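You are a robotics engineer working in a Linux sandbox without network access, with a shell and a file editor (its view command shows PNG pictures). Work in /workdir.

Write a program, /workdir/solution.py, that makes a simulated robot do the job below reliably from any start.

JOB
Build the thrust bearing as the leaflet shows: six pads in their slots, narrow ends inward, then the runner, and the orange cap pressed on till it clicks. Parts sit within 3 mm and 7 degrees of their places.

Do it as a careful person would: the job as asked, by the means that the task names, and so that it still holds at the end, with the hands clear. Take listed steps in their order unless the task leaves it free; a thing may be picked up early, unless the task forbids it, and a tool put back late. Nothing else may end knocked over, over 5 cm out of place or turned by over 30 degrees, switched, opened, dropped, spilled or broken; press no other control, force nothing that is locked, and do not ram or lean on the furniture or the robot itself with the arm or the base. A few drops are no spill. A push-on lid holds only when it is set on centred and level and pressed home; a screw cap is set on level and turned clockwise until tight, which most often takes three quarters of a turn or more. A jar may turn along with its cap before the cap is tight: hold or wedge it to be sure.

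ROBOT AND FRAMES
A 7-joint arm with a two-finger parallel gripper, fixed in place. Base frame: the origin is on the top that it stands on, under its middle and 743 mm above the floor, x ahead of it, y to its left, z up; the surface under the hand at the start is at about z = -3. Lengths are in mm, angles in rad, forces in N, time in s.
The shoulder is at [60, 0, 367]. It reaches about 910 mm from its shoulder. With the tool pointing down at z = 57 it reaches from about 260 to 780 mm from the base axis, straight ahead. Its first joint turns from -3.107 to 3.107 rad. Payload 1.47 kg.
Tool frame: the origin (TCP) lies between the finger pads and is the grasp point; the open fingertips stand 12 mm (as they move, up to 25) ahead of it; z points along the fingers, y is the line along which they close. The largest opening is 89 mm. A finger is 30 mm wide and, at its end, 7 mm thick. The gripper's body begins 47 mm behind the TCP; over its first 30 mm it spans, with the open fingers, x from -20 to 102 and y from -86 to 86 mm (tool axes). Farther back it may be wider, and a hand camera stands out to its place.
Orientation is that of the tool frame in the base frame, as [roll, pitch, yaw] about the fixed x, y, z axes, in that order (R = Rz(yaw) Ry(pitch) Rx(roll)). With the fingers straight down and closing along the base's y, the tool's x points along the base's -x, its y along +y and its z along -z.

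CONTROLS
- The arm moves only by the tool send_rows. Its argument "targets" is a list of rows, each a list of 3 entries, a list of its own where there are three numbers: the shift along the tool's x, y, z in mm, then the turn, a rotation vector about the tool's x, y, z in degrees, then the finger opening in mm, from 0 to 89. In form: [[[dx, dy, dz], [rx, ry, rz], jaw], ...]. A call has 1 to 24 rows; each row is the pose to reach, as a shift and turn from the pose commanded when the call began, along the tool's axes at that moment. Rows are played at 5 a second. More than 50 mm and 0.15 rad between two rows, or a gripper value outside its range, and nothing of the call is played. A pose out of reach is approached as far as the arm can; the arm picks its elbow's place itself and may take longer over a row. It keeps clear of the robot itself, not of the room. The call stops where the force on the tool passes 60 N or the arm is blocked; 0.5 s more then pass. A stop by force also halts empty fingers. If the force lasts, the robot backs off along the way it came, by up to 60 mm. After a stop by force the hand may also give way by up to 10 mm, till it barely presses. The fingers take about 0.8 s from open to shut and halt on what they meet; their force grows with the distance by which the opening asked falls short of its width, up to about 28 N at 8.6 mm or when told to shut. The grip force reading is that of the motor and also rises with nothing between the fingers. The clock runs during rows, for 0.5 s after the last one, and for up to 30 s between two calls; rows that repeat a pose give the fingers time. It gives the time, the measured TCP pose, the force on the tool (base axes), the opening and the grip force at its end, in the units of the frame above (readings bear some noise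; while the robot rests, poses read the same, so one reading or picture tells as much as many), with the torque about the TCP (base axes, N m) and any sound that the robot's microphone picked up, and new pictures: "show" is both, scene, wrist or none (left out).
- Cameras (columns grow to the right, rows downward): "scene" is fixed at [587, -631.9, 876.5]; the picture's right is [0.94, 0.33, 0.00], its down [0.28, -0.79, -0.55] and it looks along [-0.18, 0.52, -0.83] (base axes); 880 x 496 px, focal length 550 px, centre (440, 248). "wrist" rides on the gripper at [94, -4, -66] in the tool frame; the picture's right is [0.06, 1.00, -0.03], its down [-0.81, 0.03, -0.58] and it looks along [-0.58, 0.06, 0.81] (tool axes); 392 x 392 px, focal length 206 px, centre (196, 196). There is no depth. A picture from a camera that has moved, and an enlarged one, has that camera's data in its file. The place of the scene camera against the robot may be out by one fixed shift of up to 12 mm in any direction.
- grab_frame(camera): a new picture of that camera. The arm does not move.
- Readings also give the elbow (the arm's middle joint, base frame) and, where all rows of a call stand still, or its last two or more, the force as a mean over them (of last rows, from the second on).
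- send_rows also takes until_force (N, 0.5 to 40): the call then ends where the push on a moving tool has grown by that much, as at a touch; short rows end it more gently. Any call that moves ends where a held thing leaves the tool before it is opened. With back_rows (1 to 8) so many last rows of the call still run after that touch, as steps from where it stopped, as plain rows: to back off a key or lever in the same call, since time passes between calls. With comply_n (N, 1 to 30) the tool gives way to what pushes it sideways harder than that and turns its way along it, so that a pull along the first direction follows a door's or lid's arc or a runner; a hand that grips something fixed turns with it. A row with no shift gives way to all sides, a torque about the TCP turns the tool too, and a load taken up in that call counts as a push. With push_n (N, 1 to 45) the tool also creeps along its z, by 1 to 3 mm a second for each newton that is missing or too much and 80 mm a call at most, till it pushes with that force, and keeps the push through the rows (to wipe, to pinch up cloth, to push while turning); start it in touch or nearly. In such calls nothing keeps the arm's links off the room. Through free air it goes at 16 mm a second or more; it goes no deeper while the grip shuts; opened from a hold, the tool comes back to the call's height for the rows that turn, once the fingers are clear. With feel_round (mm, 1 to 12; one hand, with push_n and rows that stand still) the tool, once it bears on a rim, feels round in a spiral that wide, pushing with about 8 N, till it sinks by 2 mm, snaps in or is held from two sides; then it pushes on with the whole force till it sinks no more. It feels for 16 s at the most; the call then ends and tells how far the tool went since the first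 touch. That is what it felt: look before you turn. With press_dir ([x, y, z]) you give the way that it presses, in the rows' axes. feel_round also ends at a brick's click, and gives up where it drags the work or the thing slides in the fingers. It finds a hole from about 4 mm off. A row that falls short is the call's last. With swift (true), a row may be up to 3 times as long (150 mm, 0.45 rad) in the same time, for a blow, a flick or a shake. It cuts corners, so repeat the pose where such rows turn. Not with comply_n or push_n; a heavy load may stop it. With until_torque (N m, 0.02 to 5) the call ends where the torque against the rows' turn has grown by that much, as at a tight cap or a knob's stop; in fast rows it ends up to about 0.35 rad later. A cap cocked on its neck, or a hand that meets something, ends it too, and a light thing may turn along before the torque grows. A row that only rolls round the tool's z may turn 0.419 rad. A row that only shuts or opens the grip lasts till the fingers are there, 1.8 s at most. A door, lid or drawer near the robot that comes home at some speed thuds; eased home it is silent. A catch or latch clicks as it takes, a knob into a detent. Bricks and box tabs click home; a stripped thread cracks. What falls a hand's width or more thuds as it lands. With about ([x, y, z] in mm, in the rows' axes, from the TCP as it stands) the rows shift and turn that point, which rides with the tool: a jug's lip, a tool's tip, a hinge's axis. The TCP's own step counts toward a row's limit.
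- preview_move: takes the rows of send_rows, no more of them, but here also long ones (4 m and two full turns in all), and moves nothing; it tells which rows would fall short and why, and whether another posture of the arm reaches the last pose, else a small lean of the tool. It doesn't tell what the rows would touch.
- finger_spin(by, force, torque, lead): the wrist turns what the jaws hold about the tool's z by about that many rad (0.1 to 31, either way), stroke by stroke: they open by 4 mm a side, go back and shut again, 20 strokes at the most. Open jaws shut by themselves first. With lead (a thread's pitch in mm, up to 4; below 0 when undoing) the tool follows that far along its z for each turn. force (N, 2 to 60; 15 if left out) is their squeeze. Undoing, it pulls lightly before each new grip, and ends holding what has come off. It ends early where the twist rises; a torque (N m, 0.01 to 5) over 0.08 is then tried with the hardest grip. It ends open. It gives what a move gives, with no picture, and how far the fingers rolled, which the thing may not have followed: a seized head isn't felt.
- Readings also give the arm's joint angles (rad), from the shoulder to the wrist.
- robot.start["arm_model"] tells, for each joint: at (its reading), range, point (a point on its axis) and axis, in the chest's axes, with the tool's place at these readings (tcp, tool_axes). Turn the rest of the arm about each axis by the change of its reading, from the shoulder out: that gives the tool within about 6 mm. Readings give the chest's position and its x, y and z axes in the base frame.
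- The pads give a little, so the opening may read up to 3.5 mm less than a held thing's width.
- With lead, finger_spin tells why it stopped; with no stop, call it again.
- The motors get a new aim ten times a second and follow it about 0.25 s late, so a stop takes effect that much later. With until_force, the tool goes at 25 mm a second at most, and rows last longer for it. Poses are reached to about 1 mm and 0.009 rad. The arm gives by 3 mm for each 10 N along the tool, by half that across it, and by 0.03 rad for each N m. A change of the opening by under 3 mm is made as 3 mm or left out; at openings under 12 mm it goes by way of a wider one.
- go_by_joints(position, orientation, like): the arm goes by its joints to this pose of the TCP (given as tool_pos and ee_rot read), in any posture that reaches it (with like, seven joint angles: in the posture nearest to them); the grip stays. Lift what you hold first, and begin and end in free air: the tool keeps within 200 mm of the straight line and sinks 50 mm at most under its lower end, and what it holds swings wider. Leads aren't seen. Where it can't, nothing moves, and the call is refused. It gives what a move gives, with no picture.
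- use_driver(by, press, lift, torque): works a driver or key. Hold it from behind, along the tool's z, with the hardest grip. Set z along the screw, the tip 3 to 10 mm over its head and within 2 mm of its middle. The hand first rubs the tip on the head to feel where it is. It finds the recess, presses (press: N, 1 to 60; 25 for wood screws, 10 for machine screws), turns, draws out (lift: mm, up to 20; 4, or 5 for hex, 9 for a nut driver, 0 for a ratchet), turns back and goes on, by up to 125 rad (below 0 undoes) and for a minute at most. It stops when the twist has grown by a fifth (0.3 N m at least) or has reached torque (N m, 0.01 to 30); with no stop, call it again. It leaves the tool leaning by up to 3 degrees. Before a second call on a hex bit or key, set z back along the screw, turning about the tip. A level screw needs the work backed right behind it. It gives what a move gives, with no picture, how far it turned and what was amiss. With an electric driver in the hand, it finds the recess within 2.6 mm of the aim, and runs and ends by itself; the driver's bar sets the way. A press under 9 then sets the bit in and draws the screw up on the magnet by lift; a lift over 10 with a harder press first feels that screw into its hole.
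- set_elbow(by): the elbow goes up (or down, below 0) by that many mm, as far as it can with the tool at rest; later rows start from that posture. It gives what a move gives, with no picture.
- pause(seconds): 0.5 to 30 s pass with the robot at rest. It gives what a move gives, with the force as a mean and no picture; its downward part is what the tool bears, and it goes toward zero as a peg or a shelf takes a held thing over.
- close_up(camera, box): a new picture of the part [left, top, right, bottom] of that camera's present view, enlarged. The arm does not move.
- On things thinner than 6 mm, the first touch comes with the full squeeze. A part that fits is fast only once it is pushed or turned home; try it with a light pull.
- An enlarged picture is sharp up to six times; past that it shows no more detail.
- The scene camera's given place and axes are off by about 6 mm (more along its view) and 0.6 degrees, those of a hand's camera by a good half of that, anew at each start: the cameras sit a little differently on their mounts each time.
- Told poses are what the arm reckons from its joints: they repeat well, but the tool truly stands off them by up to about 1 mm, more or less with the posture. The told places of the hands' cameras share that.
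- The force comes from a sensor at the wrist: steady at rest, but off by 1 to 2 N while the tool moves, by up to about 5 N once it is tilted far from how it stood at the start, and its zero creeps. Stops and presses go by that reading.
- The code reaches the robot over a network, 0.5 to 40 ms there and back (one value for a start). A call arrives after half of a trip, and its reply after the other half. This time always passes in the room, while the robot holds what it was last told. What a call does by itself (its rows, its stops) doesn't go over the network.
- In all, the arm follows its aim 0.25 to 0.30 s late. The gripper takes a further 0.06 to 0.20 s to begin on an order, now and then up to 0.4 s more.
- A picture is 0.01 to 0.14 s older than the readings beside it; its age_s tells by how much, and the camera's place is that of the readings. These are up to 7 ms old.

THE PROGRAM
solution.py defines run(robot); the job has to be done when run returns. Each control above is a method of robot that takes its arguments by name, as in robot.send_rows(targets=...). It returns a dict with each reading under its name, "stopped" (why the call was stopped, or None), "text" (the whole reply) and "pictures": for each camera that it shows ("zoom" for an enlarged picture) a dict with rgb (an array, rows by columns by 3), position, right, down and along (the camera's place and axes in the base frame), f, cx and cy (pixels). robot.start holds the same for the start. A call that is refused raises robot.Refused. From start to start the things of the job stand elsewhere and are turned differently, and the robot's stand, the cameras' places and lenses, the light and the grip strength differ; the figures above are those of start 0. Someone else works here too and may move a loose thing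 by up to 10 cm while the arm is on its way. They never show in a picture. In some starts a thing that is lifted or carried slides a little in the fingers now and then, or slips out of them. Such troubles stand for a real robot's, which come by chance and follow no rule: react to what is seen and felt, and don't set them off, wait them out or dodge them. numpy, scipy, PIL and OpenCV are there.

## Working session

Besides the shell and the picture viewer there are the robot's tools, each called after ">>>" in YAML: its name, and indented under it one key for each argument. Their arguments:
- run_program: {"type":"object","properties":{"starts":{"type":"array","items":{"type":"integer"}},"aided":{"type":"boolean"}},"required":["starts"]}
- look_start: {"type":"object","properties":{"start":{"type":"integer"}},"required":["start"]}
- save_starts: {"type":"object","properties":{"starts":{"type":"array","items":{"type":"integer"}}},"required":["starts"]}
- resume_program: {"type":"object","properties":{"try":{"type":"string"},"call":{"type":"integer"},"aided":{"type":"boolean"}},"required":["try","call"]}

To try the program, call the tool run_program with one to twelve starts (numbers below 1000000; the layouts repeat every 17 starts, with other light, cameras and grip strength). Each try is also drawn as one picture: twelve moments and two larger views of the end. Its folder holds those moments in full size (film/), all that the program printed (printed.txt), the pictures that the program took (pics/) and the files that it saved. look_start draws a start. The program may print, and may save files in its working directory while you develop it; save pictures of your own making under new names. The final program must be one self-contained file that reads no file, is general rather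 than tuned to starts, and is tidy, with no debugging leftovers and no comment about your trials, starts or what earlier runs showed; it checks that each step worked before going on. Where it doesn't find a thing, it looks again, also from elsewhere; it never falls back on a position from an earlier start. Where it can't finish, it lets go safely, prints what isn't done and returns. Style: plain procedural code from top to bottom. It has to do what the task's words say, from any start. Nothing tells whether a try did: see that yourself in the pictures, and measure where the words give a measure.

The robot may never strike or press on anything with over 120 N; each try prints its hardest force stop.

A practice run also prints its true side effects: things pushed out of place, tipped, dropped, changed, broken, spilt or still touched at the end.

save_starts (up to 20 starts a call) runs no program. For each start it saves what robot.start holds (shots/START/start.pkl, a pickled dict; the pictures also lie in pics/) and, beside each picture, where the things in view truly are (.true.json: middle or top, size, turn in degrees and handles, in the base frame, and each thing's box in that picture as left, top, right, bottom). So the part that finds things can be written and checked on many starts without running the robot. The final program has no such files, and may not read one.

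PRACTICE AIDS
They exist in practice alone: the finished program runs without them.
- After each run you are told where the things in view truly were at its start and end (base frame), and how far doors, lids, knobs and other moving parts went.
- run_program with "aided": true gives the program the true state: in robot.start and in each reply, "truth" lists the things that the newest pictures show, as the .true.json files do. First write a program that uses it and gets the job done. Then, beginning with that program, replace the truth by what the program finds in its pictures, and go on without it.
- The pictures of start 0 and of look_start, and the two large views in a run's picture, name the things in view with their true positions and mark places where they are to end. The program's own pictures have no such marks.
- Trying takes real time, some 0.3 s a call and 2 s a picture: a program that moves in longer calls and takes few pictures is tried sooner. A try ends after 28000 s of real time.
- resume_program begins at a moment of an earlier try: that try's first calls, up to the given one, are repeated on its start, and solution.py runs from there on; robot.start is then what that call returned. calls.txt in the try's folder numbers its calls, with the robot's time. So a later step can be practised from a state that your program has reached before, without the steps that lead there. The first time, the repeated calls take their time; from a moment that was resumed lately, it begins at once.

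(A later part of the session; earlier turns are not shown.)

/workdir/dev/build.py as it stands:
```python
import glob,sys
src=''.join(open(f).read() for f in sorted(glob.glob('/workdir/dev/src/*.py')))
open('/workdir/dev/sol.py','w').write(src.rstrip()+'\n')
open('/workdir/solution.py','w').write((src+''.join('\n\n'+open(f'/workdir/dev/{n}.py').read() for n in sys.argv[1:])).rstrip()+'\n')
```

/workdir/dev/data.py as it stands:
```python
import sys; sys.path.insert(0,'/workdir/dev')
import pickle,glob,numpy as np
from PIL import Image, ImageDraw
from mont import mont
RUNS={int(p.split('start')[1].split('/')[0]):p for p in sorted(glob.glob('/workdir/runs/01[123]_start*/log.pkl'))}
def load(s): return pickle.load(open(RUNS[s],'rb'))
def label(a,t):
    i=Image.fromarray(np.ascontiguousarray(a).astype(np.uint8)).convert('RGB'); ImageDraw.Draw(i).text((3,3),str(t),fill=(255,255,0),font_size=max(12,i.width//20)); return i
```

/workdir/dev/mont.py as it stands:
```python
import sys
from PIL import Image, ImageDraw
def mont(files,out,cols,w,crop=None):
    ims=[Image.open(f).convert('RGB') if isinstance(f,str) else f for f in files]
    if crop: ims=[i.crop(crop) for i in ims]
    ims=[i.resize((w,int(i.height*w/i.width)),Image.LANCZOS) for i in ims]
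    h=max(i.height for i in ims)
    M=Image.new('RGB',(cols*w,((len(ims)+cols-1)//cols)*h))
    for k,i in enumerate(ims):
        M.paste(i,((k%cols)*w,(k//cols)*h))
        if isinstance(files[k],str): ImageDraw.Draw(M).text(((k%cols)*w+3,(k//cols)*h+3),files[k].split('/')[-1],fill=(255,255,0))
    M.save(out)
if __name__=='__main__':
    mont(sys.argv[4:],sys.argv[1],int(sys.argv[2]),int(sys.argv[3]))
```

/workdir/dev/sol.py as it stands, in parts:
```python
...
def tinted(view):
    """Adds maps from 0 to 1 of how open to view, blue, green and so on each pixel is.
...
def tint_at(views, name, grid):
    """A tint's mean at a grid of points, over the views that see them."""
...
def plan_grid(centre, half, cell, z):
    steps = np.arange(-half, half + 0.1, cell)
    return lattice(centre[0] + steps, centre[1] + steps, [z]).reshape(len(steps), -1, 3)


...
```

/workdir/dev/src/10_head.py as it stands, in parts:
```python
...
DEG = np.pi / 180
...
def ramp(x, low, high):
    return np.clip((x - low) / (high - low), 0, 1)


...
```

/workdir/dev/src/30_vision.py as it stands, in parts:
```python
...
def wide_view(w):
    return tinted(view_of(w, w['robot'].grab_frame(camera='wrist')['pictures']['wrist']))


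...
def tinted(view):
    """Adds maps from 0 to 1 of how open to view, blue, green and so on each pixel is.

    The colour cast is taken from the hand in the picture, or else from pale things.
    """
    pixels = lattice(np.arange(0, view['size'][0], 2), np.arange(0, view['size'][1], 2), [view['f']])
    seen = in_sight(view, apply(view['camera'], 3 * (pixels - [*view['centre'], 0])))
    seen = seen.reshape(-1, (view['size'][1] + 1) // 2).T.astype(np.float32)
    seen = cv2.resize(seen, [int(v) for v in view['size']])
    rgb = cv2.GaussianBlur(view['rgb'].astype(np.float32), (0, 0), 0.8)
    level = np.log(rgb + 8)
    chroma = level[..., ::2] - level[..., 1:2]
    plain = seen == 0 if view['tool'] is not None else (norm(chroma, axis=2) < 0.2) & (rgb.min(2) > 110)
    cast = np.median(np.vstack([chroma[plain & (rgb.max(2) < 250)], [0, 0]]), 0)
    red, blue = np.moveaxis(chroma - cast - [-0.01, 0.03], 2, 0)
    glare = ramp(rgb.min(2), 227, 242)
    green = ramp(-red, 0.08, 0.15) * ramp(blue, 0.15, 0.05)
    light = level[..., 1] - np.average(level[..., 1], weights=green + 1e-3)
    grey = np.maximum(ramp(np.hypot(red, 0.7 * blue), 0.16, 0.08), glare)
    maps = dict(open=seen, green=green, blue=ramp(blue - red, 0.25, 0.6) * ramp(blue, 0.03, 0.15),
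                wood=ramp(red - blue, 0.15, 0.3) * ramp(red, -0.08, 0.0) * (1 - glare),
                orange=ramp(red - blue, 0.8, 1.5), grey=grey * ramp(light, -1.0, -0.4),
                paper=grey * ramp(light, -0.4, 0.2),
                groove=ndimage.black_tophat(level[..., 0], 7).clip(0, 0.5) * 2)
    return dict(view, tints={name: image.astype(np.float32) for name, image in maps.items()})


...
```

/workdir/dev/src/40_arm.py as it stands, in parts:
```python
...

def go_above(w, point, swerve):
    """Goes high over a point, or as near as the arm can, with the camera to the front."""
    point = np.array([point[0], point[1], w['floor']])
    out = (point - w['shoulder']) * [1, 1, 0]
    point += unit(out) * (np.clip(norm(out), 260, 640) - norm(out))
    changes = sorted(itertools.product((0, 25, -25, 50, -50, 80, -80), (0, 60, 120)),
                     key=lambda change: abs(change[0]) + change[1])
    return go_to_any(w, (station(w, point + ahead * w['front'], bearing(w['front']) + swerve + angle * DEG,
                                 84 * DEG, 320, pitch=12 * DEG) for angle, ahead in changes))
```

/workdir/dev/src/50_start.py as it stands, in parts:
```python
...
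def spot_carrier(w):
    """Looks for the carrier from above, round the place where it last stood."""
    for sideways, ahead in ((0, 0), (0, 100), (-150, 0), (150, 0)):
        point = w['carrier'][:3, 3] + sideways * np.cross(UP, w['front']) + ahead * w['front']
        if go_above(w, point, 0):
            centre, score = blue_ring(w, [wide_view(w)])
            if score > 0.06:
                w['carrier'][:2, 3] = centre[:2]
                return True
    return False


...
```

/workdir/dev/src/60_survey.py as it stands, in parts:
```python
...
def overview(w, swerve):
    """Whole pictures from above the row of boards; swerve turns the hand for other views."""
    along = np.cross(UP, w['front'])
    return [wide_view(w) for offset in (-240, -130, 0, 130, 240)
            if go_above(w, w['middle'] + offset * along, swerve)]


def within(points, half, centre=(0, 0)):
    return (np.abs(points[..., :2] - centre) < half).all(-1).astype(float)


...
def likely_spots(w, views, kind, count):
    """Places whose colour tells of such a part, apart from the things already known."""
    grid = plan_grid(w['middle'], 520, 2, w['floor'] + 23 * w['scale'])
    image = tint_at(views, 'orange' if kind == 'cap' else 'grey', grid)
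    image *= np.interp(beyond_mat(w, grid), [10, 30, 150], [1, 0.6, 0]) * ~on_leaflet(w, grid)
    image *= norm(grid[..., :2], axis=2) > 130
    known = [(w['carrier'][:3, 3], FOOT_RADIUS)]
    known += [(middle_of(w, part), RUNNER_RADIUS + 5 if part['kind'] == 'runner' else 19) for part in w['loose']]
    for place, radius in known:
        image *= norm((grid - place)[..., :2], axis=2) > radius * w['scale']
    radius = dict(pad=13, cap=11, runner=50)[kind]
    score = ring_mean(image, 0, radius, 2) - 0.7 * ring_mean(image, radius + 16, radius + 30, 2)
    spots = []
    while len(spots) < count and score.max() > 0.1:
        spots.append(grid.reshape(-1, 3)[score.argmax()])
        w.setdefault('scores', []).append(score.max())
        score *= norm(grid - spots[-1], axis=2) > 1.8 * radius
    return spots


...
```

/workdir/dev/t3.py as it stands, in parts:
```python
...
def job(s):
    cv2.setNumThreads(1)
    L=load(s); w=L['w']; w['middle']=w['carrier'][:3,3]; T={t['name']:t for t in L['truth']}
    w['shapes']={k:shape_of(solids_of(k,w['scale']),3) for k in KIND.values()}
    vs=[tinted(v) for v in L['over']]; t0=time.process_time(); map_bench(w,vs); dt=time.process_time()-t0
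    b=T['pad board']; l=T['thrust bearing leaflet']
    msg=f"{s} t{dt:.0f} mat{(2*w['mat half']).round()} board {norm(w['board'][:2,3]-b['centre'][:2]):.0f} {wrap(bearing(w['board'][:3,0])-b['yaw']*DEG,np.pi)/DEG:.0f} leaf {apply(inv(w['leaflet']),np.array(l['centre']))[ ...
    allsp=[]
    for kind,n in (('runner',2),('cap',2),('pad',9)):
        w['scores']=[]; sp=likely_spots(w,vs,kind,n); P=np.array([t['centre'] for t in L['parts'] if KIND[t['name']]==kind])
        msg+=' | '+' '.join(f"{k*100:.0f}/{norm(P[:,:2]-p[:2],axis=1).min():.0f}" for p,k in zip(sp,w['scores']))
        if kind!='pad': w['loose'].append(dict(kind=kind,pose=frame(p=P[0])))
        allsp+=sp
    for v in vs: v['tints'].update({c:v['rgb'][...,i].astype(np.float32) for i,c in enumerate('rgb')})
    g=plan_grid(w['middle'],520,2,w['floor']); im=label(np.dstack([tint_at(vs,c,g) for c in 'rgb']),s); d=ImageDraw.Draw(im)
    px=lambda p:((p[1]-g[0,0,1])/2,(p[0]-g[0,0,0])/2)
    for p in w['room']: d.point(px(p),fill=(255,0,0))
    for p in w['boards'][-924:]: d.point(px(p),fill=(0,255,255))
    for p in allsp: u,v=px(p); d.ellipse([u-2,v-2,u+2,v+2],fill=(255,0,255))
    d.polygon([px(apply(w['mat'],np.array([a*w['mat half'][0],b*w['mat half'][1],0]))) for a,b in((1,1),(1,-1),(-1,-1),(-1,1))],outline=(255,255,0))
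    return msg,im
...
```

View /tmp/a.png

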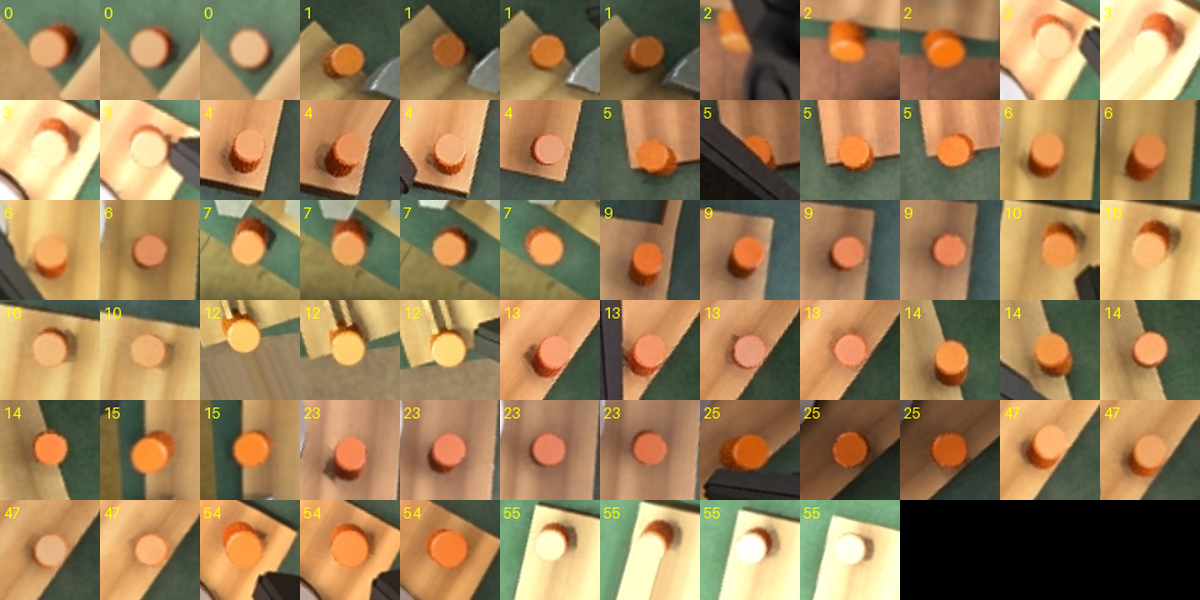

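```bash
cd /workdir/dev; python3 - <<'EOF'
p='src/30_vision.py'; s=open(p).read()
a=s.index("    maps = dict(open=seen"); b=s.index("    return dict(view, tints=")
s=s[:a]+'''    wood = ramp(red - blue, 0.15, 0.3) * ramp(red, -0.08, 0.0) * (1 - glare)
    wood_red = np.percentile(np.append(red[wood > 0.5], 0.2), 75)
    maps = dict(open=seen, green=green, wood=wood, paper=grey * ramp(light, -0.4, 0.2),
                blue=ramp(blue - red, 0.25, 0.6) * ramp(blue, 0.03, 0.15),
                orange=ramp(red - wood_red, 0.08, 0.4) * ramp(light + red, -0.7, -0.2),
                grey=grey * ramp(light, -0.9, -0.4),
                groove=ndimage.black_tophat(level[..., 0], 7).clip(0, 0.5) * 2)
'''+s[b:]
open(p,'w').write(s)
p='src/60_survey.py'; s=open(p).read()
s=s.replace("""w['floor'] + 23 * w['scale'])
    image""","""w['floor'] + (15 if kind == 'cap' else 23) * w['scale'])
    image""").replace("cap=11","cap=17").replace("score.max() > 0.1:","score.max() > (0.01 if kind == 'cap' else 0.15):").replace("    image *= norm(grid[..., :2], axis=2) > 130\n","    image *= 1 - within(grid, (135, 190), (0, 45))\n")
s=s.replace("""    return [wide_view(w) for offset in (-240, -130, 0, 130, 240)
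            if go_above(w, w['middle'] + offset * along, swerve)]""","""    return [wide_view(w) for offset, pitch in ((-250, 15), (-150, -8), (0, 15), (150, -8), (250, 15))
            if go_above(w, w['middle'] + offset * along, swerve, pitch * DEG)]""")
open(p,'w').write(s)
p='src/40_arm.py'; s=open(p).read()
s=s.replace("def go_above(w, point, swerve):","def go_above(w, point, swerve=0.0, pitch=15 * DEG):").replace("84 * DEG, 320, pitch=12 * DEG)","82 * DEG, 300 + 90 * pitch, pitch=pitch)")
open(p,'w').write(s)
p='src/50_start.py'; s=open(p).read()
s=s.replace("go_above(w, point, 0)","go_above(w, point)")
open(p,'w').write(s)
EOF
python3 build.py; cd ..; export OMP_NUM_THREADS=1 OPENBLAS_NUM_THREADS=1; sed -i "s/('cap',2),('pad',9)/('cap',3),('pad',8)/" dev/t3.py; python3 dev/t3.py | cut -d'|' -f3,4
```

```text
 11/9 | 100/3 99/2 99/5 98/5 97/1 92/218 88/233 78/1
 57/1 | 99/2 99/0 99/1 98/3 92/1 90/4 43/141 40/128
 3/695 | 100/5 100/1 99/5 92/2 87/3 45/5 39/137 27/116
 11/2 | 99/5 99/7 99/3 98/2 96/10 73/232 72/288 61/346
 30/2 2/401 1/323 | 99/2 97/3 96/3 88/1 85/4 76/4 34/189 32/117
 32/0 | 100/5 100/3 99/4 95/2 95/6 93/4 30/79 27/60
 49/2 | 100/3 99/4 98/7 91/2 88/2 87/5 40/460 35/81
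 44/6 3/540 2/543 | 100/2 98/3 97/6 92/568 90/2 89/3 87/4 79/590
 61/1 | 99/1 99/2 98/1 93/5 89/4 84/3 33/311 32/25
 34/0 6/311 6/364 | 99/2 99/6 99/5 96/0 95/2 95/2 41/184 41/148
 24/1 | 100/4 99/4 68/12 66/12 58/488 48/480 40/448 40/305
 16/2 8/92 7/90 | 99/3 99/2 95/3 94/3 93/14 73/8 71/10 29/537
 31/2 2/632 1/94 | 100/1 100/2 99/2 98/2 96/4 94/3 42/272 41/186
 69/1 2/437 2/443 | 100/1 93/1 92/1 90/1 90/4 83/4 32/147 32/138
 57/1 6/454 5/382 | 98/4 98/4 97/3 95/5 92/0 91/2 43/439 41/22
 82/0 | 100/4 99/3 97/4 96/2 95/2 87/408 85/3 84/396
 11/1 | 99/3 98/2 98/2 96/5 93/14 77/9 76/10 48/290
 47/2 1/29 | 100/4 99/2 98/5 98/3 91/5 89/9 47/135 45/288
 9/3 | 99/1 96/1 93/4 93/6 89/4 83/2 81/395 74/404
```

```bash
cd /workdir; python3 - <<'EOF'
import sys; sys.path.insert(0,'dev')
from data import *
from sol import *
ims=[]
for s in (0,2,10,12,4,54):
    L=load(s); vs=[tinted(v) for v in L['over']]
    for v in vs: v['tints'].update({c:v['rgb'][...,i].astype(np.float32) for i,c in enumerate('rgb')})
    g=plan_grid([60,40],250,1,100); im=label(np.dstack([tint_at(vs,c,g) for c in 'rgb'])**0.7*5.2,s); d=ImageDraw.Draw(im)
    px=lambda x,y:(y-g[0,0,1],x-g[0,0,0])
    d.rectangle([*px(-60,-145),*px(133,240)],outline=(255,0,0)); ims.append(im)
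L=load(2); ims+=[label(L['over'][0]['rgb'],2),Image.open('shots/2/pics/000_scene.png').crop((150,0,650,496)),Image.open('shots/19/pics/000_scene.png').crop((150,0,650,496))]
mont(ims,'/tmp/a.png',3,440)
EOF
```

```text
(no output)
```

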